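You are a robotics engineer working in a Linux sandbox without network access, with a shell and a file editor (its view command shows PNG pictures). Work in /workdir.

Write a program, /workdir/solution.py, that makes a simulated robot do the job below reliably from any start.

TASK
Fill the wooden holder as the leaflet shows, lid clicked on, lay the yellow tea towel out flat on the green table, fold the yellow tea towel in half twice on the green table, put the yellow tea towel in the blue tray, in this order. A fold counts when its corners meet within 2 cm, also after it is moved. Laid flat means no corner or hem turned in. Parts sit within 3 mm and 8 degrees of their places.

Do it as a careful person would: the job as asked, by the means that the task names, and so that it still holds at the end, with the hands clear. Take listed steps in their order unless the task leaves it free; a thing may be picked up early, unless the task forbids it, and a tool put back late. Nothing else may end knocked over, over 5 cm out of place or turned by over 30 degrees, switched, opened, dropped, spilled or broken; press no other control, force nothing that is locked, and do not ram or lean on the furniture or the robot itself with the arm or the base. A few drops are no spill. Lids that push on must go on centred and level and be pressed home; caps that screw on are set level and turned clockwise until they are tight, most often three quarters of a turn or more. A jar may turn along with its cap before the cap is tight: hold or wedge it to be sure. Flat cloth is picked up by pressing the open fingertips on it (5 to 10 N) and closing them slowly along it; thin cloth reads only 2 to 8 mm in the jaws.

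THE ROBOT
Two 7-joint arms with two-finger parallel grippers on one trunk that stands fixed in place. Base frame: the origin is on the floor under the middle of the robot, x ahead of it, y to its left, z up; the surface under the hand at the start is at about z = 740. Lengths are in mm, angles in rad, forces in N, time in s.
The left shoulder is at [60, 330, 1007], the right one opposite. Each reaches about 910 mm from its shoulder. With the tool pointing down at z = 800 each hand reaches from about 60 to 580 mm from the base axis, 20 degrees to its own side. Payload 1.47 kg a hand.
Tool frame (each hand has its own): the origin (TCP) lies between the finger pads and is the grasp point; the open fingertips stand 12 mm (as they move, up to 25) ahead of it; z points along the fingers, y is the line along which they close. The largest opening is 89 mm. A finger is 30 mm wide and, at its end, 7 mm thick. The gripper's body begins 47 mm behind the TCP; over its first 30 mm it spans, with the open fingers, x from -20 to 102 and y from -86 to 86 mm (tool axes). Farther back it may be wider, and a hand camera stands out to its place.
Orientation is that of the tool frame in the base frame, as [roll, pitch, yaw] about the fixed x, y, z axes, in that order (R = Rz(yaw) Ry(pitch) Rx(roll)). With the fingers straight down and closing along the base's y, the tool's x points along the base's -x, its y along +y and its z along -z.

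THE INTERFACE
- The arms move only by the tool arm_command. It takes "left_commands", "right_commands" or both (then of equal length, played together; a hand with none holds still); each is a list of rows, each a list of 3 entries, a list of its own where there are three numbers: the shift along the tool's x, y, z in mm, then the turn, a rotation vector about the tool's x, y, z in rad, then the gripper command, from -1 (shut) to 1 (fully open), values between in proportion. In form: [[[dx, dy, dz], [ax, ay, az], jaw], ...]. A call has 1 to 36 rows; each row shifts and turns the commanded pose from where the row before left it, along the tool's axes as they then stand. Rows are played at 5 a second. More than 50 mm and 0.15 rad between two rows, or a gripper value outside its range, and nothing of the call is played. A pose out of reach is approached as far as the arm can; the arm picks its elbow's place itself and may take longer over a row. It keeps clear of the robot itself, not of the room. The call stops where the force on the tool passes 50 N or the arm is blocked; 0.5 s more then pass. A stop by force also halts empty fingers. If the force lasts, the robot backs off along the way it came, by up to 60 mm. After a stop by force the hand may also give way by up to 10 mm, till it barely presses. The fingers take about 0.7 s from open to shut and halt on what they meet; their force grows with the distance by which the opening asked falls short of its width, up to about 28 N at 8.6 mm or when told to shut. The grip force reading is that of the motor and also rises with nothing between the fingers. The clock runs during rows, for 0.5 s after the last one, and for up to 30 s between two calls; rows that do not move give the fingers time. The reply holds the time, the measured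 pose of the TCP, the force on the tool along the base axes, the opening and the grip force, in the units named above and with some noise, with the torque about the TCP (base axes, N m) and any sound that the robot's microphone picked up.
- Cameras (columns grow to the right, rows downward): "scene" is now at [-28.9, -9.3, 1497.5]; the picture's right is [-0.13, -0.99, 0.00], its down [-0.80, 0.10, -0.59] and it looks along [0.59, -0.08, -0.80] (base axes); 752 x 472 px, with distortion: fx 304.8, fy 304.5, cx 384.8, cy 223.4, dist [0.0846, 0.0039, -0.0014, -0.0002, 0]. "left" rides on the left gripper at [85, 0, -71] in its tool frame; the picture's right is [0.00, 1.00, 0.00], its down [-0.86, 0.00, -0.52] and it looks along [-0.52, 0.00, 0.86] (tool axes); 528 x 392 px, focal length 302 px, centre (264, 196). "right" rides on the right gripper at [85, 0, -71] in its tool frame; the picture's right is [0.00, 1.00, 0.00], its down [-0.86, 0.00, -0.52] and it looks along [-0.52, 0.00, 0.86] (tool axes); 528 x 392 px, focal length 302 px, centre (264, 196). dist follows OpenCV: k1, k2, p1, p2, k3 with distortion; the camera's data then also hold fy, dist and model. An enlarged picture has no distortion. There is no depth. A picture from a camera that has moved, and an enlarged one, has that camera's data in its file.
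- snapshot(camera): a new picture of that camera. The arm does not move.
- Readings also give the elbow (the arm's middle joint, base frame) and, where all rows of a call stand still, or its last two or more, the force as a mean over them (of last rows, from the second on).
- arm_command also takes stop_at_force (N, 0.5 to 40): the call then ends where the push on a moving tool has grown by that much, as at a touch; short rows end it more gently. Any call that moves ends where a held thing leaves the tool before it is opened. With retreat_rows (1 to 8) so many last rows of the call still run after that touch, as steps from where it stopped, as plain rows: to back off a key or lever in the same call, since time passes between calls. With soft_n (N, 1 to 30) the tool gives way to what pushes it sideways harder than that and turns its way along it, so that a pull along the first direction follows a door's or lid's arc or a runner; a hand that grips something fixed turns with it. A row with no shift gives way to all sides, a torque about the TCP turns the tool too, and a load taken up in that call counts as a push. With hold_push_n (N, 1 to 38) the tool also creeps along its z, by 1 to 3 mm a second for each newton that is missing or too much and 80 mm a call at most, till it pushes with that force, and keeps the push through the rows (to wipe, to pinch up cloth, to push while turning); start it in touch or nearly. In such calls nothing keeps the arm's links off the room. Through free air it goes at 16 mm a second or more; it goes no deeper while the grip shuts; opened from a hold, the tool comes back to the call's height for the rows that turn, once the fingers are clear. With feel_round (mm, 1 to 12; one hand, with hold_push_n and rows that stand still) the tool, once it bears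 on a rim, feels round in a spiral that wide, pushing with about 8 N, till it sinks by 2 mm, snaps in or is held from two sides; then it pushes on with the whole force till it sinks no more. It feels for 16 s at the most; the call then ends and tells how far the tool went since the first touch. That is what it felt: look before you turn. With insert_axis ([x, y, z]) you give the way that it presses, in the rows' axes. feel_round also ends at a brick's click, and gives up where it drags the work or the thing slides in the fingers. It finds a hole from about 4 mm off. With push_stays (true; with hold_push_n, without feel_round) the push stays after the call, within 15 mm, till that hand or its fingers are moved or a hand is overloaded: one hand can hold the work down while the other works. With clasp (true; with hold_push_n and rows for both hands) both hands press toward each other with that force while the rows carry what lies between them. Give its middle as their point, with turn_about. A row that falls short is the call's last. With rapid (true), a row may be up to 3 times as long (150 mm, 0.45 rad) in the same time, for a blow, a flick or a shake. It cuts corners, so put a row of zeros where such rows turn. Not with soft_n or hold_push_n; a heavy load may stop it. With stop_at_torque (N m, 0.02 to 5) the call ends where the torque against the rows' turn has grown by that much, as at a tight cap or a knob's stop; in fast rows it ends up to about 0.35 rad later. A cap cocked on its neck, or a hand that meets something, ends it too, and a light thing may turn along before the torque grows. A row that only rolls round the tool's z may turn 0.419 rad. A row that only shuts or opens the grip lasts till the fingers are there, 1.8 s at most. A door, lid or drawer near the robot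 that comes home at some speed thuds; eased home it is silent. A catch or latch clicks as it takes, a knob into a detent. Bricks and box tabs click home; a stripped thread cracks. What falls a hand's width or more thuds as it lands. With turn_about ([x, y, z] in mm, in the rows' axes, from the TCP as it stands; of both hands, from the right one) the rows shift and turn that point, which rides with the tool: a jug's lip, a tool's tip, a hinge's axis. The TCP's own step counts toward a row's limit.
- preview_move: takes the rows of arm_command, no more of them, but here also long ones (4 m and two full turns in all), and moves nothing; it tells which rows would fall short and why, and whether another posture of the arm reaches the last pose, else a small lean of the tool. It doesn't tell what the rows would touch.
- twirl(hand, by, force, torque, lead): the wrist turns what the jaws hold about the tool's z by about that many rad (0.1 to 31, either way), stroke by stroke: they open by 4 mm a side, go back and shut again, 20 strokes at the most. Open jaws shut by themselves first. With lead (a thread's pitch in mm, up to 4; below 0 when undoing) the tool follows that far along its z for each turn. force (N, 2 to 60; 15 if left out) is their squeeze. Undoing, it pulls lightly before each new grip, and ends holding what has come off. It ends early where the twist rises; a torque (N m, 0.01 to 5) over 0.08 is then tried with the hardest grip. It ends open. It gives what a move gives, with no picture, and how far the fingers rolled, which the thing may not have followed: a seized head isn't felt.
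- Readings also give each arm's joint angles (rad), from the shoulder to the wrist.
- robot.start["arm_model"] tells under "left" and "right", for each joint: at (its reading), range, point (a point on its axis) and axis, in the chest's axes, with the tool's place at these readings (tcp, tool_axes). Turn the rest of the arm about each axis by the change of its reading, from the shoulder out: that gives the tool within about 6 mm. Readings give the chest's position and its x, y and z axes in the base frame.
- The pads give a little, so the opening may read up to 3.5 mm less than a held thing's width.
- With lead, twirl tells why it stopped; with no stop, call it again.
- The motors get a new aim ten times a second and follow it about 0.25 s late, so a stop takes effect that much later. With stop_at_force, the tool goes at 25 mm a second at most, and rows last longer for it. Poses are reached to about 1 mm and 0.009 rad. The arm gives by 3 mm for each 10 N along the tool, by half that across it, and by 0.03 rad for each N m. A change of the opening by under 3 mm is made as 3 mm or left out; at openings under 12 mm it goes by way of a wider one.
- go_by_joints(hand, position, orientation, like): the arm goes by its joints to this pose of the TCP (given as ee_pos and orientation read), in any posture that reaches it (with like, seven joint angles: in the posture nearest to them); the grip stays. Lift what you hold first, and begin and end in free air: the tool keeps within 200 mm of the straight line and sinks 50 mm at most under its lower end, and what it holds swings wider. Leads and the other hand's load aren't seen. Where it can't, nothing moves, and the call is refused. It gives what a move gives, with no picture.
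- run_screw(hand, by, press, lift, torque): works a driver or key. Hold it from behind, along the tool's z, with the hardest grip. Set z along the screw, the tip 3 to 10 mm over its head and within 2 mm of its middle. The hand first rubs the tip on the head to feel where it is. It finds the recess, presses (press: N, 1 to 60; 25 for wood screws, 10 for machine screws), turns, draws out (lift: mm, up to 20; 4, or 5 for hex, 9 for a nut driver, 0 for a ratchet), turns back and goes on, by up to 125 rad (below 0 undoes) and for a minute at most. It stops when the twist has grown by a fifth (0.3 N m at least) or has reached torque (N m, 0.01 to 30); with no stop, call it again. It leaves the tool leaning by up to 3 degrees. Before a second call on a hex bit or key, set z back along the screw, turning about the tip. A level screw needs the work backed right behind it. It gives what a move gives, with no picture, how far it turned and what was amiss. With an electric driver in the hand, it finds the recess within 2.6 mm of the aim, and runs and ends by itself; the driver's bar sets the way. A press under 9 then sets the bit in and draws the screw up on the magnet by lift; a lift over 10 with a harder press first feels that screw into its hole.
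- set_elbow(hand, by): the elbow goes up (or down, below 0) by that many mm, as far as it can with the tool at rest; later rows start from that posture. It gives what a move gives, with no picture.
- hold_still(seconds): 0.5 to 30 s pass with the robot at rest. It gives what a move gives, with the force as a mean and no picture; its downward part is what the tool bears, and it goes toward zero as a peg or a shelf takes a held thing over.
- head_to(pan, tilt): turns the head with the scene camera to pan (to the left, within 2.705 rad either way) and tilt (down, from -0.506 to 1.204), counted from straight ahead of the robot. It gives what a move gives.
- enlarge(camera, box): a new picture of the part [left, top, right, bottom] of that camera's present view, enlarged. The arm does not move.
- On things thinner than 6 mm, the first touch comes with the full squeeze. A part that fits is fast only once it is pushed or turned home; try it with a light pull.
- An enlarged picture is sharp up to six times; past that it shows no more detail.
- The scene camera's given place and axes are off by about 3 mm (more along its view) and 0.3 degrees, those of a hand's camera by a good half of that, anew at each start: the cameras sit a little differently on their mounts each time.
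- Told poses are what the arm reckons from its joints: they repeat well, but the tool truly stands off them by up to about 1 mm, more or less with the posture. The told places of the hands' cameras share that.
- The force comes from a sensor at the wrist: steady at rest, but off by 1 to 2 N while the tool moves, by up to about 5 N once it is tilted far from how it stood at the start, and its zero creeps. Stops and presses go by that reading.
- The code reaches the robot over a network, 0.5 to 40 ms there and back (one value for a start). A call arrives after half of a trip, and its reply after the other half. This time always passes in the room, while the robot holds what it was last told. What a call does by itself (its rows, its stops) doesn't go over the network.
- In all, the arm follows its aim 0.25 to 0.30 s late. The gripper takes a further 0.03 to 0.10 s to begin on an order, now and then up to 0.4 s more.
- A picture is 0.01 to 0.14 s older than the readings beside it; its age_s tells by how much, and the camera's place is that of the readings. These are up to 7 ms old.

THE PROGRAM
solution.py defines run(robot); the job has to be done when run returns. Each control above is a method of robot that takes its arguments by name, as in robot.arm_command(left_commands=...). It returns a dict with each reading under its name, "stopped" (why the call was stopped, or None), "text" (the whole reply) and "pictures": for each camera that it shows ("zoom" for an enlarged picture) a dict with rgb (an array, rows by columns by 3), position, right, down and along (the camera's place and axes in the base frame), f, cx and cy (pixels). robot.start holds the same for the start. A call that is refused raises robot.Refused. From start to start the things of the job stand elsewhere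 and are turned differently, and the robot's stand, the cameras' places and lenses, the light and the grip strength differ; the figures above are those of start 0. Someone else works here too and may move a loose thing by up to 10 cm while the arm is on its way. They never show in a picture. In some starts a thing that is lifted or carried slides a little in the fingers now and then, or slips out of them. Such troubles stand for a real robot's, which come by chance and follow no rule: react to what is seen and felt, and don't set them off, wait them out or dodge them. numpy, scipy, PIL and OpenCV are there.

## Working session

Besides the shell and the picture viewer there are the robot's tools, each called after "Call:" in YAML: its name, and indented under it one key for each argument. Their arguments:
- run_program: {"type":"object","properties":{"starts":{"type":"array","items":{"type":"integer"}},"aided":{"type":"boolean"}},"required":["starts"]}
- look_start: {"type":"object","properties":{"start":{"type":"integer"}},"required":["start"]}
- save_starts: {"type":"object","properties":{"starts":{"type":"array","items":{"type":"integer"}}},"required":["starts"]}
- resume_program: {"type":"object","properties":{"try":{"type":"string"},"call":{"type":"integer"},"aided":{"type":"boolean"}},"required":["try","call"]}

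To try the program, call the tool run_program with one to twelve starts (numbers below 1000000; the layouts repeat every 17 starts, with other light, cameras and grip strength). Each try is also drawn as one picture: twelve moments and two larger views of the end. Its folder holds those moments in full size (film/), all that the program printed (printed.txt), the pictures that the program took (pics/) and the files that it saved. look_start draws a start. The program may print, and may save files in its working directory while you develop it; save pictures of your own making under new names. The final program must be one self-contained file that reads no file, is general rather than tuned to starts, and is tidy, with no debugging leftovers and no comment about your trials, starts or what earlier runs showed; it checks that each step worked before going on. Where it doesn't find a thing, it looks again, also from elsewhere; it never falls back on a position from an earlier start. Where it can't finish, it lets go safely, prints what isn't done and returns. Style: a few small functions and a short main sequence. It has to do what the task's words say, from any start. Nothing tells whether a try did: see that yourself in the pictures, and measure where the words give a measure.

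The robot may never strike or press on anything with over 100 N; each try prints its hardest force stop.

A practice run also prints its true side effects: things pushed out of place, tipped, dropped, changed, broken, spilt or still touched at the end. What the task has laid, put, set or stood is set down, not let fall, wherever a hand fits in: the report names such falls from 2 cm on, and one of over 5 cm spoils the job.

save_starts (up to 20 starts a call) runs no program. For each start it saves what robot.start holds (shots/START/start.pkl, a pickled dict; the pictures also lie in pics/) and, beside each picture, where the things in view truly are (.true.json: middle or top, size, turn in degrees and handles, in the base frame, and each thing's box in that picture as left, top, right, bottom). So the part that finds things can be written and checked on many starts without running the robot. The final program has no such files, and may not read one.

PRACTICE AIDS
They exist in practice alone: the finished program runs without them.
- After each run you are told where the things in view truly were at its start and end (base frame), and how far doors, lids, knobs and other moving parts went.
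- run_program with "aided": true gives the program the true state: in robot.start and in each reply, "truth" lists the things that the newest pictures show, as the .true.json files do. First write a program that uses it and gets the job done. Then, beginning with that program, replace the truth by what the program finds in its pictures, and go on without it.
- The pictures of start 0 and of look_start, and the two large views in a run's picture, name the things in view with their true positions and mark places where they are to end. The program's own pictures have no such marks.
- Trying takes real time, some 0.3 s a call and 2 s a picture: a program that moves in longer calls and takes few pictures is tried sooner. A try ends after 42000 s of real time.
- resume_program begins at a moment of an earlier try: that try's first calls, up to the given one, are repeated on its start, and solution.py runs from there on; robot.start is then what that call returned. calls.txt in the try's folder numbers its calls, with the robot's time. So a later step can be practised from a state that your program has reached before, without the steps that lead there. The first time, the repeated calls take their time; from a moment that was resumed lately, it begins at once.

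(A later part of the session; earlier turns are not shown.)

```bash
cd /workdir; cat dev/base.py; cat dev/dbg.py; cat dev/main.py; cat dev/full.sh dev/build.sh
```

```text
from dataclasses import dataclass
from itertools import permutations, product

import cv2
import numpy as np
from scipy import ndimage
from scipy.optimize import least_squares
from scipy.spatial.transform import Rotation

TABLE = 740.0
SHOULDER = {"left": np.array([60.0, 330.0]), "right": np.array([60.0, -330.0])}
SIDE = {"left": 1, "right": -1}
OTHER = {"left": "right", "right": "left"}
FULL_GAP = 89.0


def finger_reach(gap):
    """How far the fingertips stand ahead of the TCP at this opening."""
    return np.interp(gap, [0, 15, 30, 50, 70, 89], [24.5, 25.2, 24.8, 22.9, 18.6, 12.3])


class Trouble(Exception):
    """A step cannot be finished."""


# ---------------------------------------------------------------- geometry

def unit(v):
    return np.asarray(v, float) / (np.linalg.norm(v) + 1e-9)


def heading(angle):
    return np.array([np.cos(angle), np.sin(angle)])


def angle_of(v):
    return np.arctan2(v[1], v[0])


def wrap(angle, period=2 * np.pi):
    return (angle + period / 2) % period - period / 2


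def turned(points, angle):
    c, s = np.cos(angle), np.sin(angle)
    return np.asarray(points, float) @ np.array([[c, s], [-s, c]])


def at_height(points, z):
    points = np.asarray(points, float)
    return np.concatenate([points, np.broadcast_to(z, points.shape[:-1])[..., None]], -1)


def pose(xy, z, turn, lean=(0, 0)):
    """A hand pose: place, heading of the camera's side, and the fingers' lean from straight down."""
    return np.array([xy[0], xy[1], z, turn, lean[0], lean[1]], float)


def frame(p):
    return (Rotation.from_rotvec([p[5], -p[4], 0]) * Rotation.from_euler("z", p[3])).as_matrix()


def pose_of(place, axes, near_turn):
    lean = -unit(axes[:2, 2]) * np.arccos(np.clip(axes[2, 2], -1, 1))
    turn = angle_of(Rotation.from_rotvec([-lean[1], lean[0], 0]).apply(axes[:, 0]))
    return pose(place, place[2], near_turn + wrap(turn - near_turn), lean)


def tool_axes(p):
    return frame(p) * [1, -1, -1]


def placed(p, points):
    return p[:3] + np.asarray(points, float) @ frame(p).T


def carried(p, old, new):
    """Where pose p comes to be when something fixed to it goes from pose old to pose new."""
    change = frame(new) @ frame(old).T
    return pose_of(new[:3] + change @ (p - old)[:3], change @ frame(p), p[3] + new[3] - old[3])


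def raised(p, by):
    return p + [0, 0, by, 0, 0, 0]


def bearing(hand, xy):
    """The heading at which the wrist is in the middle of its range."""
    return angle_of(np.asarray(xy[:2]) - SHOULDER[hand])


def in_reach(hand, p, spare=15):
    """Whether the wrist is near enough to the shoulder at this pose."""
    fingers = tool_axes(p)[:, 2]
    flange = p[:3] - 247 * fingers - at_height(SHOULDER[hand], 1007)
    along = flange @ fingers
    return np.hypot(along, np.linalg.norm(flange - along * fingers) - 76) < 645 - spare


def upright(hand, xy, z, turn=None, lean=(0, 0)):
    """A pose in reach, with the fingers as near to upright, or to the given lean, as may be."""
    outward = bearing(hand, xy)
    turn = outward if turn is None else outward + wrap(turn - outward)
    for stoop in np.arange(0, 1.0, 0.025):
        p = pose(xy, z, turn, lean + stoop * heading(outward))
        if in_reach(hand, p):
            break
    return p


def tips_at(p, place, gap):
    """The pose p shifted so that the fingertips are at the place."""
    return p + np.r_[place - placed(p, [0, 0, -finger_reach(gap)]), 0, 0, 0]


# ---------------------------------------------------------------- cameras

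class View:
    """A picture with its camera."""

    def __init__(self, picture):
        self.rgb = picture["rgb"]
        self.eye = np.array(picture["position"], float)
        axes = np.array([picture["right"], picture["down"], picture["along"]], float)
        self.axes = Rotation.from_matrix(axes).as_matrix()
        self.focal = np.array([picture["f"], picture.get("fy", picture["f"])])
        self.centre = np.array([picture["cx"], picture["cy"]]) - 0.5
        self.k1 = picture["dist"][0] if "dist" in picture else 0.0

    def pixels(self, points):
        local = (np.asarray(points, float) - self.eye) @ self.axes.T
        flat = local[..., :2] / np.maximum(local[..., 2:], 1.0)
        return self.centre + self.focal * flat * (1 + self.k1 * (flat ** 2).sum(-1, keepdims=True))

    def on_plane(self, pixels, z):
        flat = (np.asarray(pixels, float) - self.centre) / self.focal
        flat = flat / (1 + self.k1 * (flat ** 2).sum(-1, keepdims=True))
        rays = at_height(flat, 1.0) @ self.axes
        return self.eye[:2] + rays[..., :2] * (z - self.eye[2]) / rays[..., 2:]


# ---------------------------------------------------------------- the robot

class Rig:
    """The robot, moved by absolute poses and finger gaps."""

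    def __init__(self, robot):
        self.robot = robot
        self.state = robot.start
        self.gap = {hand: FULL_GAP if self.width(hand) > 80 else 0.0 for hand in SIDE}
        self.sounds, self.parked = [], set()
        self.scene_error = np.zeros(3)

    def width(self, hand):
        return self.state[hand + "_grip_width"]

    def force(self, hand):
        return np.array(self.state[hand + "_contact_force"])

    def pose(self, hand):
        place = self.state[hand + "_ee_pos"]
        axes = Rotation.from_euler("xyz", self.state[hand + "_orientation"]).as_matrix()
        wrist = bearing(hand, place) + SIDE[hand] * self.state[hand + "_joint angles"][6]
        return pose_of(place, axes * [1, -1, -1], wrist)

    def rows(self, hand, path):
        """The commands for a list of (pose, gap)."""
        last, rows = self.pose(hand), []
        for p, gap in path:
            axes = tool_axes(last)
            turn = Rotation.from_matrix(axes.T @ tool_axes(p)).as_rotvec()
            jaw = float(np.clip(2 * gap / FULL_GAP - 1, -1, 1))
            rows.append([((p - last)[:3] @ axes).round(4).tolist(), turn.round(6).tolist(), jaw])
            last = p
        return rows

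    def can_reach(self, hand, poses, gap):
        rows = self.rows(hand, [(p, gap) for p in poses])
        return "fall short" not in self.robot.preview_move(**{hand + "_commands": rows})["text"]

    def play(self, paths, **options):
        """Plays lists of (pose, gap), one entry a row; tells whether the robot stopped early."""
        rows = {hand: self.rows(hand, path) for hand, path in paths.items()}
        for first in range(0, max(map(len, rows.values())), 36):
            commands = {hand + "_commands": rows[hand][first:first + 36] for hand in rows}
            self.state = self.robot.arm_command(**commands, **options)
            self.parked -= set(paths)
            self.sounds += [line for line in self.state["text"].splitlines() if line.startswith("heard")]
            self.gap.update({hand: paths[hand][first:first + 36][-1][1] for hand in paths})
            astray = max(np.linalg.norm((self.pose(hand) - paths[hand][first:first + 36][-1][0])[:3]) for hand in paths)
            if astray > 20 and not self.state["stopped"] and "hold_push_n" not in options:
                note("ASTRAY", astray, {h: self.pose(h) - paths[h][first:first + 36][-1][0] for h in paths}, [l[:200] for l in self.state["text"].splitlines() if "reach" in l])
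            if self.state["stopped"] or astray > 25:
                return True
        return False

    def move(self, goals, gap=None, step=45.0, rest=0, **options):
        """Takes each hand in goals through its pose or list of poses, all hands in step."""
        legs = {hand: np.vstack([self.pose(hand), goal]) for hand, goal in goals.items()}
        paths = {hand: [] for hand in goals}
        for spans in zip(*(np.diff(leg, axis=0) for leg in legs.values())):
            count = max(max(np.linalg.norm(s[:3]) / step, (abs(s[3]) + np.linalg.norm(s[4:])) / 0.14) for s in spans)
            count = max(1, int(np.ceil(count)))
            for (hand, path), span in zip(paths.items(), spans):
                start = path[-1] if path else legs[hand][0]
                path += [start + span * k / count for k in range(1, count + 1)]
        return self.play({hand: [(p, self.gap[hand] if gap is None else gap) for p in path + path[-1:] * rest]
                          for hand, path in paths.items()}, **options)

    def rise(self, hand, z=TABLE + 130):
        now = self.pose(hand)
        if now[2] < z - 5:
            self.move({hand: upright(hand, now, z, now[3])})

    def look(self, hand, xy, height):
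        """The hand camera's view from above a place, with the fingers open."""
        self.rise(hand)
        self.move({hand: upright(hand, xy, TABLE + height)}, gap=FULL_GAP, rest=1)
        return self.view(hand)

    def park(self, hand):
        """Takes an empty hand out of the head's view of the table."""
        if hand in self.parked:
            return
        self.rise(hand)
        goal = pose((270, 540 * SIDE[hand]), 1020, 0.8 * SIDE[hand])
        for _ in range(2):
            try:
                self.state = self.robot.go_by_joints(
                    hand=hand, position=goal[:3].tolist(), like=[-0.8, -0.6, 0, 2.5, 0, 1.25, 0],
                    orientation=Rotation.from_matrix(tool_axes(goal)).as_euler("xyz").tolist())
                break
            except self.robot.Refused:
                note("PARK refused")
                self.move({hand: [upright(hand, (400, 330 * SIDE[hand]), 1000), goal]})
        self.parked.add(hand)

    def clear_hands(self):
        """Parks the hands. The farther one goes first, since its arm may be passing over the other."""
        for hand in sorted(SIDE, key=lambda hand: -self.pose(hand)[0]):
            self.park(hand)

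    def corrected(self, camera, picture):
        view = View(picture)
        view.eye -= self.scene_error * (camera == "scene")
        return view

    def view(self, camera):
        return self.corrected(camera, self.robot.snapshot(camera=camera)["pictures"][camera])

    def seek(self, find, name):
        """The head's view and what find makes of it. While that is None, the head turns and looks again."""
        pan, tilt = self.robot.start["head pan, tilt"]
        for aside, down in [(0.4, 0), (-0.4, 0), (0, 0.2), (0, 0), (0, 0)]:
            view = self.view("scene")
            if (found := find(view)) is not None:
                return view, found
            self.state = self.robot.head_to(pan=pan + aside, tilt=min(tilt + down, 1.2))
        raise Trouble(f"the {name} is nowhere to be seen")

    def close_view(self, camera, whole, points):
        """An enlarged picture that just holds the points; whole is a present view of that camera."""
        pixels = whole.pixels(points).reshape(-1, 2)
        size = np.array(whole.rgb.shape[1::-1])
        half = size / 2 * np.clip((np.ptp(pixels, axis=0) / size).max(), 1 / 6, 1)
        middle = np.clip((pixels.min(0) + pixels.max(0)) / 2, half, size - half)
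        box = [int(round(v)) for v in (*(middle - half), *(middle + half))]
        return self.corrected(camera, self.robot.enlarge(camera=camera, box=box)["pictures"]["zoom"])

# ---- development helpers
import pickle, time, os
np.set_printoptions(precision=2, suppress=True, linewidth=200)
TAP = None; LOG = []
class Tap:
    """Wraps the robot: keeps the truth."""
    def __init__(s, robot):
        global TAP
        TAP = s
        s._r = robot; s.start = robot.start; s.Refused = robot.Refused; s.truth = {}; s.n = 0; s.last = None; s.t0 = time.time(); s.t = 0
        s._note(robot.start)
    def _note(s, r):
        for t in r.get('truth') or []: s.truth[t['name']] = t
        s.last = r; s.t = r.get('time', s.t)
        return r
    def __getattr__(s, name):
        def f(**kw):
            r = getattr(s._r, name)(**kw); s.n += 1
            if 'sound' in r.get('text', '') or 'heard' in r.get('text', ''): note('SOUND', [l for l in r['text'].split('\n') if 'sound' in l or 'heard' in l])
            return s._note(r)
        return f
def note(*a):
    with open('notes.txt', 'a') as f:
        print(f'[{TAP.n} {TAP.t:.0f}s]', *[round(float(x), 2) if isinstance(x, (float, np.floating)) else x for x in a], file=f)
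def keep(tag, v, **kw):
    with open('log.pkl', 'ab') as f:
        pickle.dump(dict(tag=tag, n=TAP.n, **(vars(v) if v is not None else {}), **kw), f)
def show(g, tag, h):
    r = g.state
    note(f"{tag} {h[0]} {np.round(g.pose(h)[:3],1).tolist()} {np.round(g.pose(h)[3:],2).tolist()} F={r[h+'_contact_force']} w={r[h+'_grip_width']} {'STOP '+r['stopped'][:70] if r['stopped'] else ''}")
def towel_state():
    t = TAP.truth.get('yellow tea towel')
    if not t: return ()
    C = np.array(t['own_corners'])
    return (C.astype(int).tolist(), 'open', t['lies_open'], 'top', t['top_z'], 'sides', np.linalg.norm(C - np.roll(C, -1, 0), axis=1).round(), 'diag', np.linalg.norm(C[:2] - C[2:], axis=1).round())
def towel_note(tag, view, cloth):
    note(tag.upper(), 'area', round(cloth.area / 1000), cloth.lengths().round(), [round(float(c.quality), 2) for c in cloth.corners[:5]], *towel_state())
    keep(tag, view, truth=TAP.truth.get('yellow tea towel'), low=cloth.grid.low, high=cloth.grid.xy[-1, -1])
def hold_note(h):
    note('HOLD', 'hem' if h.poses else 'loose', 'same' if h.same_face else 'flip', ''.join(k[0] for k in h.cornered) or '-', h.worth,
         *[f"{k[0]}{s.quality:.1f} {s.xy.round().tolist()} {true_miss(s.xy)}" for k, s in h.spots.items()], *[p[3:] for p in (h.poses or {}).values()])
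def towel_peek(rig, tag, *a, view=None):
    v = view or rig.view('scene')
    note('  ' + tag, *a, *towel_state())
    keep('peek ' + tag, v, truth=TAP.truth.get('yellow tea towel'))
def towel_close(rig, tag, xy, *a):
    v = rig.view('scene')
    note('  ' + tag, *a, *towel_state())
    keep('close ' + tag, rig.close_view('scene', v, prism(box(340, 340) + xy[:2], TABLE, TABLE + 120)), truth=TAP.truth.get('yellow tea towel'))
def true_miss(xy):
    t = TAP.truth.get('yellow tea towel')
    return 'miss %d' % np.linalg.norm(np.array(t['own_corners'])[:, :2] - xy, axis=1).min() if t else ''
def ridge_note(t, near, tag):
    T = TAP.truth.get('yellow tea towel'); d = None
    if T:
        t.rig.view('scene'); C = np.array(TAP.truth['yellow tea towel']['own_corners'], float)
        d = (C[:, :2] - t.tips(near)[:2]) @ heading(t.edge()[3] + np.pi / 2)
    note('RIDGE', tag, 'true', None if d is None else d.round(), 'w', t.rig.width(near), t.rig.width(OTHER[near]))
def hand_close(rig, hand, tag, p):
    v = rig.view(hand); keep('hand ' + tag, v); keep('close ' + tag, rig.close_view('scene', rig.view('scene'), prism(box(400, 400) + p[:2] + [80, 0], TABLE, TABLE + 60)))
    note('  ' + tag, *towel_state())

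def hand_peek(rig, hand, tag):
    v = rig.view(hand); keep('hand ' + tag, v); T = TAP.truth.get('yellow tea towel'); d = ()
    if T:
        C = np.array(T['own_corners'], float); M = rig.pose(hand); u = heading(M[3]); d = ('across', ((C[:, :2] - M[:2]) @ turned(u, np.pi / 2)).round(), 'along', ((C[:, :2] - M[:2]) @ u).round(), 'z', C[:, 2] - TABLE)
    note('  ' + tag, *d, 'w', rig.width('left'), rig.width('right'))

def balance_note(t, hand, view, xy, outward, hi, lo):
    T = TAP.truth.get('yellow tea towel'); d = ()
    if T:
        C = np.array(T['own_corners'], float); o, a = turned(C[:, :2] - xy, -outward).T; near = o > -100
        d = ('true', a[near].round(), 'out', o[near].round(), 'z', C[near, 2] - TABLE)
    note('  BALANCE', hand, hi + lo, hi, lo, *d)
    keep('balance', view, xy=xy, outward=outward, truth=T, hand=hand)
def true_gap(times):
    C = np.array(TAP.truth['yellow tea towel']['own_corners'], float); D = np.linalg.norm(C[:, None] - C[None], axis=-1)
    return D.max() if times == 2 else min(max(D[0, 1], D[2, 3]), max(D[0, 3], D[1, 2]))


# ---------------------------------------------------------------- the job

STEPS = ["fill the holder", "lay the towel out flat", "fold it once", "fold it again", "put it in the tray"]


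def run(robot):
    robot = Tap(robot)
    rig, towel = Rig(robot), None
    try:
        rig.clear_hands()
        filling = Filling(rig, rig.seek(find_table, "green table")[1])
        filling.fill()
        note("PART1 DONE real", time.time() - robot.t0, "scene error", rig.scene_error, "holder", filling.holder)
        rig.clear_hands()
        towel = Towel(rig, rig.seek(find_table, "green table")[1], filling.holder)
        TRY["limit"] = robot.t + LIMIT
        towel.tidy()
        filling.check()
        print("The holder is filled, and the towel lies folded in the tray.")
    except (Trouble, robot.Refused) as trouble:
        note("TROUBLE", trouble)
        print(f"Stopped, as {trouble}. Not done:", ", ".join(STEPS[towel.stage + 1 if towel else 0:] or STEPS[:1]))
        if towel:
            towel.put_down()
    rig.clear_hands()
    note("real", time.time() - robot.t0)
cd /workdir/dev; cat base.py fit.py parts.py holder.py cloth.py towel.py dbg.py main.py > ../solution.py; echo "LIMIT = $1" >> ../solution.py; python3 -m py_compile ../solution.py
cd /workdir/dev; cat base.py fit.py parts.py holder.py cloth.py towel.py dbg.py $1 > ../solution.py; python3 -m py_compile ../solution.py
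```

```bash
cd /workdir; sed -n 274,420p dev/towel.py
```

```text
        self.release()

    # -- spreading

    def hindrance(self, spot, p):
        """What speaks against a pinch: things or the table's edge by the fingers, and misses at that place."""
        fingers = spot.xy + np.outer([-1, 0, 1], (spot.gap / 2 + 4) * heading(p[3] + np.pi / 2))
        cramped = self.grid.value(self.clear, fingers).min() < 13 or fingers[:, 0].min() < self.front + 6
        return 60 * cramped + 15 * sum(np.linalg.norm(spot.xy - xy) < 30 for xy in self.missed)

    def plan(self, hand, spot):
        """The effort and the pose of a pinch from which the hand can turn the ridge to its own side."""
        true = spot.quality > TRUE_CORNER
        effort, p = pinch_pose(hand, spot.xy, along(spot.outward, 1 if true else 3), spot.gap,
                               later=true * wrap(SIDE[hand] * np.pi / 2 - spot.outward))
        return (effort, p) if p is None else (effort + self.hindrance(spot, p), p)

    def loose_holds(self, cloth, chance):
        """Ways to take any places of the outline: far apart, and best of all a true corner for the left hand."""
        depth = ndimage.distance_transform_edt(cloth.mask) * cloth.grid.cell
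        spots = [spot for spot in map(spot_inside, cloth.places()) if cloth.grid.value(depth, spot.xy[None])[0] > 12]
        worth = {(hand, k): 0.7 * np.tanh(3 * spot.quality) - 0.15 * self.plan(hand, spot)[0] + chance * RNG.random()
                 for hand in SIDE for k, spot in enumerate(spots)}
        for (hand, k), value in worth.items():
            yield Hold(value - 2.5, {hand: spots[k]})
        for (i, a), (j, b) in permutations(enumerate(spots), 2):
            pair, apart = {"left": a, "right": b}, np.linalg.norm(a.xy - b.xy)
            if apart > 185 and passing_room(pair) > 40:
                value = 1.5 * (a.quality > TRUE_CORNER) + 0.003 * min(apart, 330) + 0.004 * min(passing_room(pair), 160)
                yield Hold(value + worth["left", i] + worth["right", j] - 1.4, pair)

    def hem_poses(self, spots):
        """The effort and the poses for two pinches on a hem, with the hands' cameras on the same side."""
        (near, far), room = sorted(spots, key=lambda hand: spots[hand].xy[0]), passing_room(spots)
        pitch = 0.4 * (spots[far].xy[0] - spots[near].xy[0] > 130 and room < 230)
        later, choices = wrap(np.pi / 2 - angle_of(spots["left"].xy - spots["right"].xy)), [(np.inf, None)]
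        for flip in (0, np.pi) if room > 110 else ():
            plans = {hand: pinch_pose(hand, spot.xy, [(spot.outward + flip + np.pi * (hand == "left"), flip / 8)],
                                      spot.gap, pitch * (hand == near), later) for hand, spot in spots.items()}
            if all(p is not None for _, p in plans.values()):
                effort = sum(effort + self.hindrance(spots[hand], p) for hand, (effort, p) in plans.items())
                choices.append((effort, {hand: plans[hand][1] for hand in (near, far)}))
        return min(choices, key=lambda choice: choice[0])

    def hem_holds(self, hem, chance):
        """Ways to take a hem: best of all a whole short one, by true corners, the left one first."""
        length, luck = len(hem.points), chance * RNG.random()
        for same_face, span in product((True, False), (300, 260, 225, 200)):
            ends = {"left": int(same_face), "right": int(not same_face)}
            first = "right" if hem.cornered[ends["right"]] > hem.cornered[ends["left"]] else "left"
            second, span = OTHER[first], min(span, length - (24 if hem.cornered[ends[OTHER[first]]] else 8))
            spots = {first: spot_on_hem(hem, ends[first], 24), second: spot_on_hem(hem, ends[second], length - span)}
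            effort, poses = self.hem_poses(spots)
            if span > 192 and poses:
                cornered = [hand for hand in SIDE if hem.cornered[ends[hand]] and (hand == first or length - span < 30)]
                faces_away = same_face and hem.points[-1, 1] - hem.points[0, 1] > 0.75 * length  # as it was let go
                worth = [0, 3 + same_face if "left" in cornered else 1.5, 3.3 + 3 * same_face][len(cornered)]
                worth += 2.5 * (abs(length - TOWEL[1]) < 19) - (9 if self.creased else 3.5) * faces_away
                yield Hold(worth + span / 130 - 0.15 * effort + luck, spots, poses, cornered, same_face)

    def choose_hold(self, cloth, chance):
        holds = [*self.loose_holds(cloth, chance), *(hold for hem in cloth.hems() for hold in self.hem_holds(hem, 3 * chance))]
        hold = max(holds, key=lambda hold: hold.worth, default=None)
        if hold is None or hold.worth == -np.inf:
            raise Trouble("the towel is out of reach")
        hold_note(hold)
        return hold

    def pinch_hem(self, hold):
        for hand, p in hold.poses.items():
            self.rig.move({hand: [upright(hand, p, TABLE + 140, p[3], p[4:]), raised(p, 40)]}, gap=hold.spots[hand].gap)
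        self.missed += [spot.xy for spot in hold.spots.values()]
        self.touch(hold.poses, hold.spots["left"].gap)
        self.gather({hand: spot.outward for hand, spot in hold.spots.items()}, hold.spots["left"].gap)

    def pinch_spots(self, spots):
        """Pinches up places of the towel, the nearer one first."""
        for hand in sorted(spots, key=lambda hand: spots[hand].xy[0]):
            spot = spots[hand]
            p, outward = self.plan(hand, spot)[1], spot.outward
            self.rig.move({hand: upright(hand, p, TABLE + 140, p[3])}, gap=spot.gap)
            self.missed.append(spot.xy)
            self.touch({hand: p}, spot.gap)
            self.gather({hand: outward}, spot.gap)
            self.missed.pop()
            if spot.quality < TRUE_CORNER:
                self.twist[hand], outward = -1.3 * SIDE[hand], SIDE[hand] * np.pi / 2
            if len(self.twist) < len(spots):
                lean = giving_way(hand, spot.xy, spots[OTHER[hand]].xy) - [0, 0.2 * SIDE[hand]]
                self.carry({hand: self.holding(hand, spot.xy, 22, outward, lean)})

    def hang(self, stretch):
        """Lifts the towel, and pulls it taut between the hands if need be; tells how far it hangs down."""
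        x, y, _, line, spacing = self.edge()
        spacing, high = max(spacing - 8, 180 * stretch), [self.front + 130, min(self.lane - 140, -40), HIGH, np.pi / 2]
        self.sweep([[x, y, 200, line, spacing], [*high, spacing]], 30, rest=3)
        if stretch:
            self.sweep([[*high, 540]], 5, stop_at_force=2.5)
            self.sweep([[*high, self.edge()[4] - 6]])
        view, drops = self.rig.view("scene"), np.arange(100, HIGH, 5)
        points = np.stack(np.broadcast_arrays(high[0], high[1] + np.arange(-150, 151, 10), TABLE + HIGH - drops[:, None]), -1)
        seen = (sample(colours(view)["yellow"], view.pixels(points)) > 0.5).sum(1) > 1
        towel_peek(self.rig, "stretched", self.edge()[4], drops[seen].max(initial=100), view=view)
        return drops[seen].max(initial=100)

    def lay_forward(self, middle, turn, length, run_in=60):
        """Draws what hangs from the hands over the table's front edge, so that it comes to lie behind them."""
        line, spacing, ahead = turn + np.pi / 2, self.edge()[4], heading(turn)
        start, end = middle - (middle[0] - self.front + 70) / ahead[0] * ahead, middle + (length / 2 - 28) * ahead
        tips = end + turned(box(110, spacing + 50), turn)
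        low = 16 if self.grid.value(self.room, tips).min() > 0 else 42
        self.sweep([[*start, min(length + 30, HIGH), line, spacing], [*start, length / 2, line, spacing]], 30, rest=2)
        self.sweep([[*(end - run_in * ahead), low + 32, line, spacing], [*end, low, line, spacing]], 20)

    def lay_flat(self):
        """Lays the hanging towel down from its free hem on, till the held hem hangs over the table's front edge.

        When it is slid forward from there, the edge straightens what the pinches have creased.
        """
        middle, turn = self.place_for(*TOWEL)
        line, spacing, ahead = turn + np.pi / 2, self.edge()[4], heading(turn)
        brink = middle - (middle[0] - self.front) / ahead[0] * ahead
        end = (-70, -15) if self.front > 310 else (-55, 25)  # the trunk leaves less room before a near table
        way = [[*(brink + far * ahead), z, line, spacing] for far, z in [(370, HIGH), (370, 415), (290, 375), (-50, 26), end]]
        self.sweep(way[:1], rest=4)
        self.sweep(way[1:], 15)
        self.release()

    def slide(self, stops, ahead, span):
        """Slides the towel under the shut fingertips of both hands, through these stops for its middle and heading."""
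        rig, poses, shifts = self.rig, {}, {}
        way = np.vstack([stops[0], *(np.linspace(a, b, 2 + int(abs(b[2] - a[2]) / 0.15))[1:] for a, b in zip(stops, stops[1:]))])
        swings = way[:, 2] - way[[0, -1], 2].mean()
        for hand, side in SIDE.items():
            path = way[:, :2] + [turned([ahead, span / 2 * side], swing) for swing in swings]
            farthest = max(path, key=lambda xy: np.linalg.norm(xy - SHOULDER[hand]))
            p = upright(hand, farthest, TABLE + 60, bearing(hand, farthest) + swings[0])
            poses[hand] = tips_at(p, at_height(path[0], TABLE + 15 * np.linalg.norm(p[4:])), 0)
            shifts[hand] = [pose(xy - path[0], 0, swing - swings[0]) for xy, swing in zip(path[1:], swings[1:])]
        rig.move({hand: [raised(p, 130), raised(p, 40)] for hand, p in poses.items()}, gap=0)
        self.touch(poses, 0)
        rig.move({hand: rig.pose(hand) for hand in SIDE}, rest=2, hold_push_n=PRESS)
        rig.move({hand: rig.pose(hand) + shifts[hand] for hand in SIDE}, step=10, hold_push_n=PRESS)
        note("SLID", way[-1] - way[0], [rig.pose(hand) - poses[hand] - shifts[hand][-1] for hand in SIDE], [rig.force(hand) for hand in SIDE])
        rig.move({hand: raised(rig.pose(hand), 60) for hand in SIDE}, step=20)

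    def settle(self):
```

```bash
cd /workdir; cat dev/cloth.py dev/fit.py; grep -n "def find_table" -A25 dev/*.py | grep -v "^dev/[a-z]*[0-9]" | head -60; cat dev/e34.py dev/edit.py
```

```text
# ---------------------------------------------------------------- seeing the towel

TOWEL = (450.0, 315.0)
TRUE_CORNER = 0.35  # from this quality on, a pointed place is most likely a corner of the hems


class Lost(Exception):
    """The towel is not in the fingers, or not where it should be."""


@dataclass
class Corner:
    xy: np.ndarray
    outward: float  # heading of its tip
    quality: float  # near 1 for a corner of the hems that lies flat and bare


@dataclass
class Hem:
    points: np.ndarray  # a millimetre apart, with the cloth on their left
    cornered: list  # whether the first point is a true corner, and whether the last is


def evenly(points):
    """Points a millimetre apart along a line."""
    run = np.r_[0, np.linalg.norm(np.diff(points, axis=0), axis=1).cumsum()]
    return np.column_stack([np.interp(np.arange(run[-1]), run, column) for column in points.T])


class Cloth:
    """What a picture shows of the towel, laid onto the table's level."""

    def __init__(self, view, low, high, cell=1.25):
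        self.grid = grid = Map(low, high, cell)
        colour, (red, blue) = colours(view), tints(view)

        def layer(image):
            return grid.layer(view, image, TABLE + 1)

        yellow = ndimage.binary_opening(layer(colour["yellow"]) > 0.5, iterations=round(2.5 / cell))
        near_yellow = ndimage.distance_transform_edt(~yellow) * cell < 13
        white = layer((red > -0.14) & (blue > -0.14)) > 0.5
        paper = ndimage.binary_dilation(white & ~near_yellow, iterations=round(18 / cell), mask=white)
        self.ground = (layer(colour["green"] | colour["blue"]) > 0.5) | paper
        cloth = (layer((red > -0.14) & (red < 0.5)) > 0.5) & near_yellow & ~paper
        self.mask = ndimage.binary_fill_holes(largest_patch(ndimage.binary_opening(cloth, iterations=2)))
        self.area = self.mask.sum() * grid.cell ** 2
        self.light = np.log(layer(view.rgb[..., 0]) + 6)
        along_x, along_y = np.gradient(ndimage.gaussian_filter(layer(blue), 1))
        self.weave = (along_x + 1j * along_y) ** 4 / (along_x ** 2 + along_y ** 2 + 1e-9)
        self.corners = self.find_corners() if self.area > 1000 and cell < 2 else []

    def outline(self):
        """Points around the towel, counterclockwise and a millimetre apart."""
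        cells = max(cv2.findContours(np.uint8(self.mask), cv2.RETR_EXTERNAL, cv2.CHAIN_APPROX_NONE)[0], key=len)
        points = ndimage.gaussian_filter1d(self.grid.xy[cells[:, 0, 1], cells[:, 0, 0]], 1.5, axis=0, mode="wrap")
        return evenly(points[::int(np.sign(cv2.contourArea(np.float32(points), oriented=True)))])

    def find_corners(self):
        """The pointed places of the outline, the most corner-like first."""
        points = self.outline()
        back, ahead = np.roll(points, 25, axis=0) - points, np.roll(points, -25, axis=0) - points
        depth = np.linalg.norm(back + ahead, axis=1) * self.grid.value(self.mask, points + (back + ahead) / 3)
        tips = np.flatnonzero((depth > 14) & (depth == ndimage.maximum_filter1d(depth, 41, mode="wrap")))
        return sorted((self.judge(np.roll(points, -tip, axis=0)) for tip in tips), key=lambda corner: -corner.quality)

    def judge(self, points):
        """Rates the first of the outline's points: straight hems at a right angle, square to the check, no creases."""
        hems = points[6:42], points[:-42:-1][5:]
        ways = [unit(hem[18:].mean(0) - hem[:18].mean(0)) for hem in hems]
        normals = np.array([turned(way, np.pi / 2) for way in ways])
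        crooked = max(np.std(hem @ normal) for hem, normal in zip(hems, normals))
        skew, outward = np.arcsin(ways[0] @ ways[1]), angle_of(-ways[0] - ways[1])
        xy = np.linalg.lstsq(normals, [hem.mean(0) @ normal for hem, normal in zip(hems, normals)], rcond=None)[0]
        if np.linalg.norm(xy - points[0]) > 8:
            xy = points[0]
        inside = self.grid.filled(xy + np.array([[5, 5], [48, 5], [38, 38], [5, 48]]) @ ways) & self.mask
        if inside.sum() < 100:
            return Corner(points[0], outward, 0.0)
        square = -(self.weave[inside].sum() * np.exp(-4j * outward)).real / abs(self.weave[inside]).sum()
        bare = self.grid.value(self.ground, xy + np.vstack([np.outer(np.arange(0, 40, 4), a) - 6 * b
                                                            for a, b in (ways, ways[::-1])])).mean()
        faults = [crooked / 1.0, skew / 0.35, (1 - square) / 0.5, self.light[inside].std() / 0.12, (1 - bare) / 0.3]
        corner = Corner(xy, outward, 1 / (1 + np.sum(np.square(faults))))
        corner.faults = np.array(faults)
        return corner

    def places(self):
        """The corners, and further places all along the outline."""
        points = self.outline()
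        across = turned(np.roll(points, 15, axis=0) - np.roll(points, -15, axis=0), np.pi / 2)
        across *= np.sign(np.sum(across * (points - points.mean(0))))
        return self.corners + [Corner(xy, angle_of(way), 0.0) for xy, way in zip(points[::70], across[::70])]

    def frame(self):
        """The corners of the smallest rectangle around the towel."""
        return cv2.boxPoints(cv2.minAreaRect(np.float32(self.grid.xy[self.mask]))).astype(float)

    def hems(self):
        """Stretches of the outline that are straight and run with the check."""
        points = self.outline()
        back, ahead = points - np.roll(points, 18, axis=0), np.roll(points, -18, axis=0) - points
        way, bend = angle_of((back + ahead).T), wrap(angle_of(ahead.T) - angle_of(back.T))
        inside = points + 26 * heading(way + np.pi / 2).T
        core = self.weave * ndimage.binary_erosion(self.mask, iterations=3)
        real, imaginary, weight = (self.grid.value(ndimage.gaussian_filter(layer, 15 / self.grid.cell), inside)
                                   for layer in (core.real, core.imag, abs(core)))
        even = (abs(bend) < 0.45) & (((real + 1j * imaginary) * np.exp(-4j * way)).real > 0.15 * weight)
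        points, even = (np.roll(values, -abs(bend).argmax(), axis=0) for values in (points, even))
        hems = []
        for run, in ndimage.find_objects(ndimage.label(even)[0]):
            if run.stop - run.start > 150:
                ends = [self.corner_near(end) for end in points[run][[0, -1]]]
                line = np.vstack([ends[0].xy, points[run][::8], ends[1].xy])
                hems.append(Hem(evenly(line), [end.quality > TRUE_CORNER for end in ends]))
        return hems

    def corner_near(self, xy):
        return next((corner for corner in self.corners if np.linalg.norm(corner.xy - xy) < 30), Corner(xy, 0.0, 0.0))

    def tips(self):
        """The outline's four outermost points in the order near left, near right, far right, far left."""
        frame, points = self.frame(), self.outline()
        ways = [unit(unit(frame[k] - frame[k - 1]) + unit(frame[k] - frame[k - 3])) for k in range(4)]
        ways.sort(key=lambda way: (angle_of(way) - np.pi / 2) % (2 * np.pi))
        return np.array([points[np.argmax(points @ way)] for way in ways])

    def lengths(self):
        """Lengths of the near, right, far and left side."""
        return np.linalg.norm(self.tips() - np.roll(self.tips(), -1, axis=0), axis=1)

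    def sides(self):
        """The middles of the near, right, far and left side."""
        middles = (self.tips() + np.roll(self.tips(), -1, axis=0)) / 2
        return [Corner(xy, angle_of(xy - middles[k - 2]), 1.0) for k, xy in enumerate(middles)]

    def middle_of(self, side):
        """Where this picture shows the middle of the side; None if it is not near that place."""
        depth, along = turned(self.grid.xy[self.mask] - side.xy, -side.outward).T
        hem = depth[abs(along) < 15].max(initial=-np.inf)
        if abs(hem) > 35:
            return None
        band = along[(depth < hem - 20) & (depth > hem - 70)]
        shift, length = band.mean(), np.sqrt(12) * band.std()
        note("   band", length, shift)
        if length > TOWEL[0] - 30:  # a long side's slack is in its far half, where it was let go
            shift -= np.sin(side.outward) * (458 - length) / 2
        return side.xy + turned([hem, shift], side.outward) if abs(shift) < 25 else None

    def lie(self):
        """Middle and heading of the open towel, going by its far hem and its long sides."""
        near, far = self.tips().reshape(2, 2, 2).mean(1)
        return far - TOWEL[0] / 2 * unit(far - near), angle_of(far - near)

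    def is_open(self, front):
        """Whether the towel lies open lengthwise; its near hem may hang over the table's front edge."""
        near, right, far, left = self.lengths()
        least = np.where(self.tips()[:2, 0] < front, 300, TOWEL[0] - 16)
        wide = abs(far - TOWEL[1]) < 18 and abs(near - TOWEL[1]) < 30
        return wide and ([left, right] > least).all() and self.area > 0.95 * TOWEL[1] * (left + right) / 2

    def wrinkles(self):
        """The area that is shaded by creases."""
        inner, light = ndimage.distance_transform_edt(self.mask) * self.grid.cell > 12, ndimage.gaussian_filter(self.light, 0.7)
        return ((ndimage.grey_closing(light, 11) - light)[inner] > 0.08).sum() * self.grid.cell ** 2

    def is_folded(self, times):
        """Whether the towel looks as it should after so many folds: its size, neat corners where the hems meet, no creases.

        Corners that miss each other by 2 cm make the hems' side that much longer, or a folded side half as much.
        """
        least, most, corners, quality = [((299, 434, 299, 434), (331, 466, 331, 466), 4, 0.15),
                                         ((299, 210, 288, 210), (329, 234, 329, 234), 2, 0.4),
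                                         ((205, 138, 205, 138), (238, 165, 238, 165), 4, 0.25)][times]
        sized = (least < self.lengths()).all() and (self.lengths() < most).all()
        neat = all(self.corner_near(tip).quality > quality for tip in self.tips()[:corners])
        note("folded?", times, sized, [round(float(self.corner_near(tip).quality), 2) for tip in self.tips()], self.wrinkles())
        return sized and neat and self.area > 0.94 * np.prod(TOWEL) / 2 ** times and (times == 0 or self.wrinkles() < 100)


# ---------------------------------------------------------------- fitting shapes to pictures

def circle(radius, count=40):
    return radius * heading(np.arange(count) * 2 * np.pi / count).T


def box(length, width):
    return np.array([[1, 1], [-1, 1], [-1, -1], [1, -1]]) * [length / 2, width / 2]


def prism(outline, low, high):
    return np.vstack([at_height(outline, low), at_height(outline, high)])


def along_sides(corners, spacing):
    """Points along a closed polygon, and the direction of the side at each."""
    points, ways = [], []
    for a, b in zip(corners, np.roll(corners, -1, axis=0)):
        count = max(1, int(np.linalg.norm(b - a) / spacing))
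        points += [a + (b - a) * (k + 0.5) / count for k in range(count)]
        ways += [unit(b - a)] * count
    return np.array(points), np.array(ways)


def covered(view, points, solids, margin):
    """Which points lie, in the picture, within margin pixels of one of the convex solids."""
    hulls = [cv2.convexHull(view.pixels(solid).astype(np.float32)) for solid in solids]
    return np.array([any(cv2.pointPolygonTest(hull, (float(u), float(v)), True) > -margin for hull in hulls)
                     for u, v in view.pixels(points)], bool)


def silhouette(view, p, solids):
    """Points and directions along the outline of convex solids at pose p, in their own frame."""
    points, ways = [], []
    for k, solid in enumerate(solids):
        order = cv2.convexHull(view.pixels(placed(p, solid)).astype(np.float32), clockwise=True, returnPoints=False)
        on, way = along_sides(solid[order[:, 0]], 1.5)
        free = ~covered(view, placed(p, on), [placed(p, other) for other in solids[:k] + solids[k + 1:]], 3)
        points.append(on[free])
        ways.append(way[free])
    return np.vstack(points), np.vstack(ways)


def sample(image, pixels):
    """The image at the pixels; NaN outside of it."""
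    pixels = np.asarray(pixels, np.float32)
    flat = pixels.reshape(-1, pixels.shape[-2], 2)
    values = cv2.remap(np.float32(image), flat[..., 0], flat[..., 1], cv2.INTER_LINEAR, borderValue=(np.nan,) * 4)
    return values.reshape(pixels.shape[:-1] + image.shape[2:])


def find_edges(view, image, points, ways, reach):
    """Near each point, the pixel where the image drops most from the left of the way to its right."""
    pixels = view.pixels(points)
    tangent = view.pixels(points + ways * 0.1) - pixels
    normal = tangent[:, ::-1] * [-1, 1] / (np.linalg.norm(tangent, axis=1, keepdims=True) + 1e-9)
    span = reach * view.focal[0] / np.linalg.norm(points.mean(0) - view.eye) + 1.5
    offsets = np.arange(-span - 1, span + 1.01, 0.25)
    profile = sample(image, pixels[:, None] + offsets[:, None] * normal[:, None])
    drop = np.nan_to_num(profile[:, :-8] - profile[:, 8:])
    best = (drop * (1 - 0.4 * (offsets[4:-4] / span) ** 2)).argmax(1)
    around = np.clip(best[:, None] + np.arange(-6, 7), 0, drop.shape[1] - 1)
    peak = np.take_along_axis(drop, around, 1)
    weight = np.maximum(peak - 0.6 * peak[:, 6:7], 0) + 1e-9
    shift = (weight * offsets[4:-4][around]).sum(1) / weight.sum(1)
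    return pixels + shift[:, None] * normal, normal, peak[:, 6], np.isfinite(profile).all(1)


def fit_pose(view, edges, guess, leeway, blinds=(), reaches=(5, 3, 1.5, 0.8), slack=0.2):
    """Shifts a model till its edges lie on the picture's; gives its pose and the share of edges that agree.

    edges(p) lists (image, points, directions); leeway is how far each of the six numbers may be off.
    """
    p, free = guess.copy(), np.array(leeway) > 0
    scale = view.focal[0] / np.linalg.norm(guess[:3] - view.eye)
    for reach in reaches:
        found = []
        for image, points, ways in edges(p):
            pixels, normals, strength, inside = find_edges(view, image, placed(p, points), ways @ frame(p).T, reach)
            seen = inside & ~covered(view, placed(p, points), blinds, 0)
            found.append(np.column_stack([points, pixels, normals, strength])[seen])
        found = np.vstack(found)
        clear = found[found[:, 7] > 4]
        if len(clear) < 12:
            return guess, 0.0

        def misses(values):
            p[free] = values
            return ((view.pixels(placed(p, clear[:, :3])) - clear[:, 3:5]) * clear[:, 5:7]).sum(1) / scale

        def cost(values):
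            soft = misses(values) / (0.2 * reach)
            soft = np.sign(soft) * np.sqrt(np.log1p(soft ** 2))
            return np.concatenate([soft, (values - guess[free]) / np.array(leeway)[free]])

        off = misses(least_squares(cost, p[free], x_scale=np.array(leeway)[free], max_nfev=15).x)
    return p, (abs(off) < slack + 0.4 / scale).sum() / len(found)


def channel(view, weights):
    return cv2.GaussianBlur(view.rgb.astype(np.float32) @ np.float32(weights), (0, 0), 0.8)
dev/parts.py:71:def find_table(view):
dev/parts.py-72-    """The lowest and the highest corner of the green table top."""
dev/parts.py-73-    grid = Map((150, -950), (1350, 850), 3)
dev/parts.py-74-    green = largest_patch(ndimage.binary_opening(grid.layer(view, colours(view)["green"], TABLE) > 0.5, iterations=3))
dev/parts.py-75-    top = grid.xy[green]
dev/parts.py-76-    if len(top) < 20000:
dev/parts.py-77-        return None
dev/parts.py-78-    fronts = grid.xy[green.argmax(0), 0, 0][green.any(0)]
dev/parts.py-79-    near = top[top[:, 0] < np.median(fronts) + 250]
dev/parts.py-80-    apron = TABLE_THICKNESS * (np.median(fronts) - view.eye[0]) / (view.eye[2] - TABLE + TABLE_THICKNESS)
dev/parts.py-81-    return (np.array([np.percentile(fronts, 30) + apron + 5, np.percentile(near[:, 1], 0.3)]),
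dev/parts.py-82-            np.array([np.percentile(top[:, 0], 99.5), np.percentile(near[:, 1], 99.7)]))
dev/parts.py-83-
dev/parts.py-84-
dev/parts.py-85-# ---------------------------------------------------------------- the holder and its parts
dev/parts.py-86-
dev/parts.py-87-@dataclass(frozen=True, eq=False)
dev/parts.py-88-class Part:
dev/parts.py-89-    name: str
dev/parts.py-90-    kind: str
dev/parts.py-91-    width: float    # where it is gripped
dev/parts.py-92-    height: float
dev/parts.py-93-    tips: float     # how far above its underside the fingertips hold it
dev/parts.py-94-    seat: tuple     # its underside's place in the holder's frame
dev/parts.py-95-    depth: float    # how far it sinks into or over its seat
dev/parts.py-96-    foot: np.ndarray = None
--
def run(robot):
    robot = Tap(robot); rig = Rig(robot)
    def rep(tag):
        note(tag, str(rig.state['stopped'])[:100], [l[:5] + l[60:170] for l in rig.state['text'].splitlines() if 'reach' in l], *[np.round(rig.state[h + '_joint angles'], 1) for h in SIDE], np.round(rig.state['left_elbow']))
    for front, y0, T, el in [(322, -58, 0, 200), (322, -58, 0.15, 0), (322, -40, 0, 0), (372, -58, 0.15, 0), (422, -58, 0.15, 0), (272, -55, 0, 0), (372, -20, 0, 0), (422, 0, 0, 0)]:
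        rig.clear_hands()
        note('CASE', front, y0, T, el)
        ys = {h: y0 + 82 * SIDE[h] for h in SIDE}; camera = 'right' if y0 > 0 else 'left'
        def poses(stops): return {hand: [scooping(camera, (front - out, y), *stop) for out, *stop in stops] for hand, y in ys.items()}
        rig.move(poses([(45, 120, FULL_GAP, 0.5 - T)]), gap=FULL_GAP); rep('start')
        if el: rig.state = robot.set_elbow(hand=camera, by=el); rep('elbow')
        way = [(45, -28, 0.6), (22, -40, 0.75)] if front > 310 else [(45, -28, 0.55), (27, -32, 0.55), (16, -40, 0.7)]
        rig.move(poses([(o, z, 89, t - T) for o, z, t in [*way, (7, -45, 0.85)]]), step=15, rest=1); rep('under')
        rig.move(poses([(9, 2, 89, 0.7 - T)]), step=8)
        rig.move(poses([(9, 2, 0, 0.7 - T)]), step=8, gap=0); rep('shut')
        if rig.move(poses([(-28, 35, 0, 0.45), (-116, 100, 0, 0.1)]), step=12):
            rep('stuck'); rig.state = robot.set_elbow(hand=camera, by=200); rep('elbow')
            rig.move(poses([(-28, 35, 0, 0.45), (-116, 100, 0, 0.1)]), step=12)
        rep('lift')
def sub(f, a, b, n=1):
    s=open(f).read(); assert s.count(a)>=1, (f, a[:60]); open(f,'w').write(s.replace(a,b,n))
def between(f, a, b, new):
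    s=open(f).read(); i=s.index(a); j=s.index(b,i) if b else len(s); open(f,'w').write(s[:i]+new+s[j:])
```

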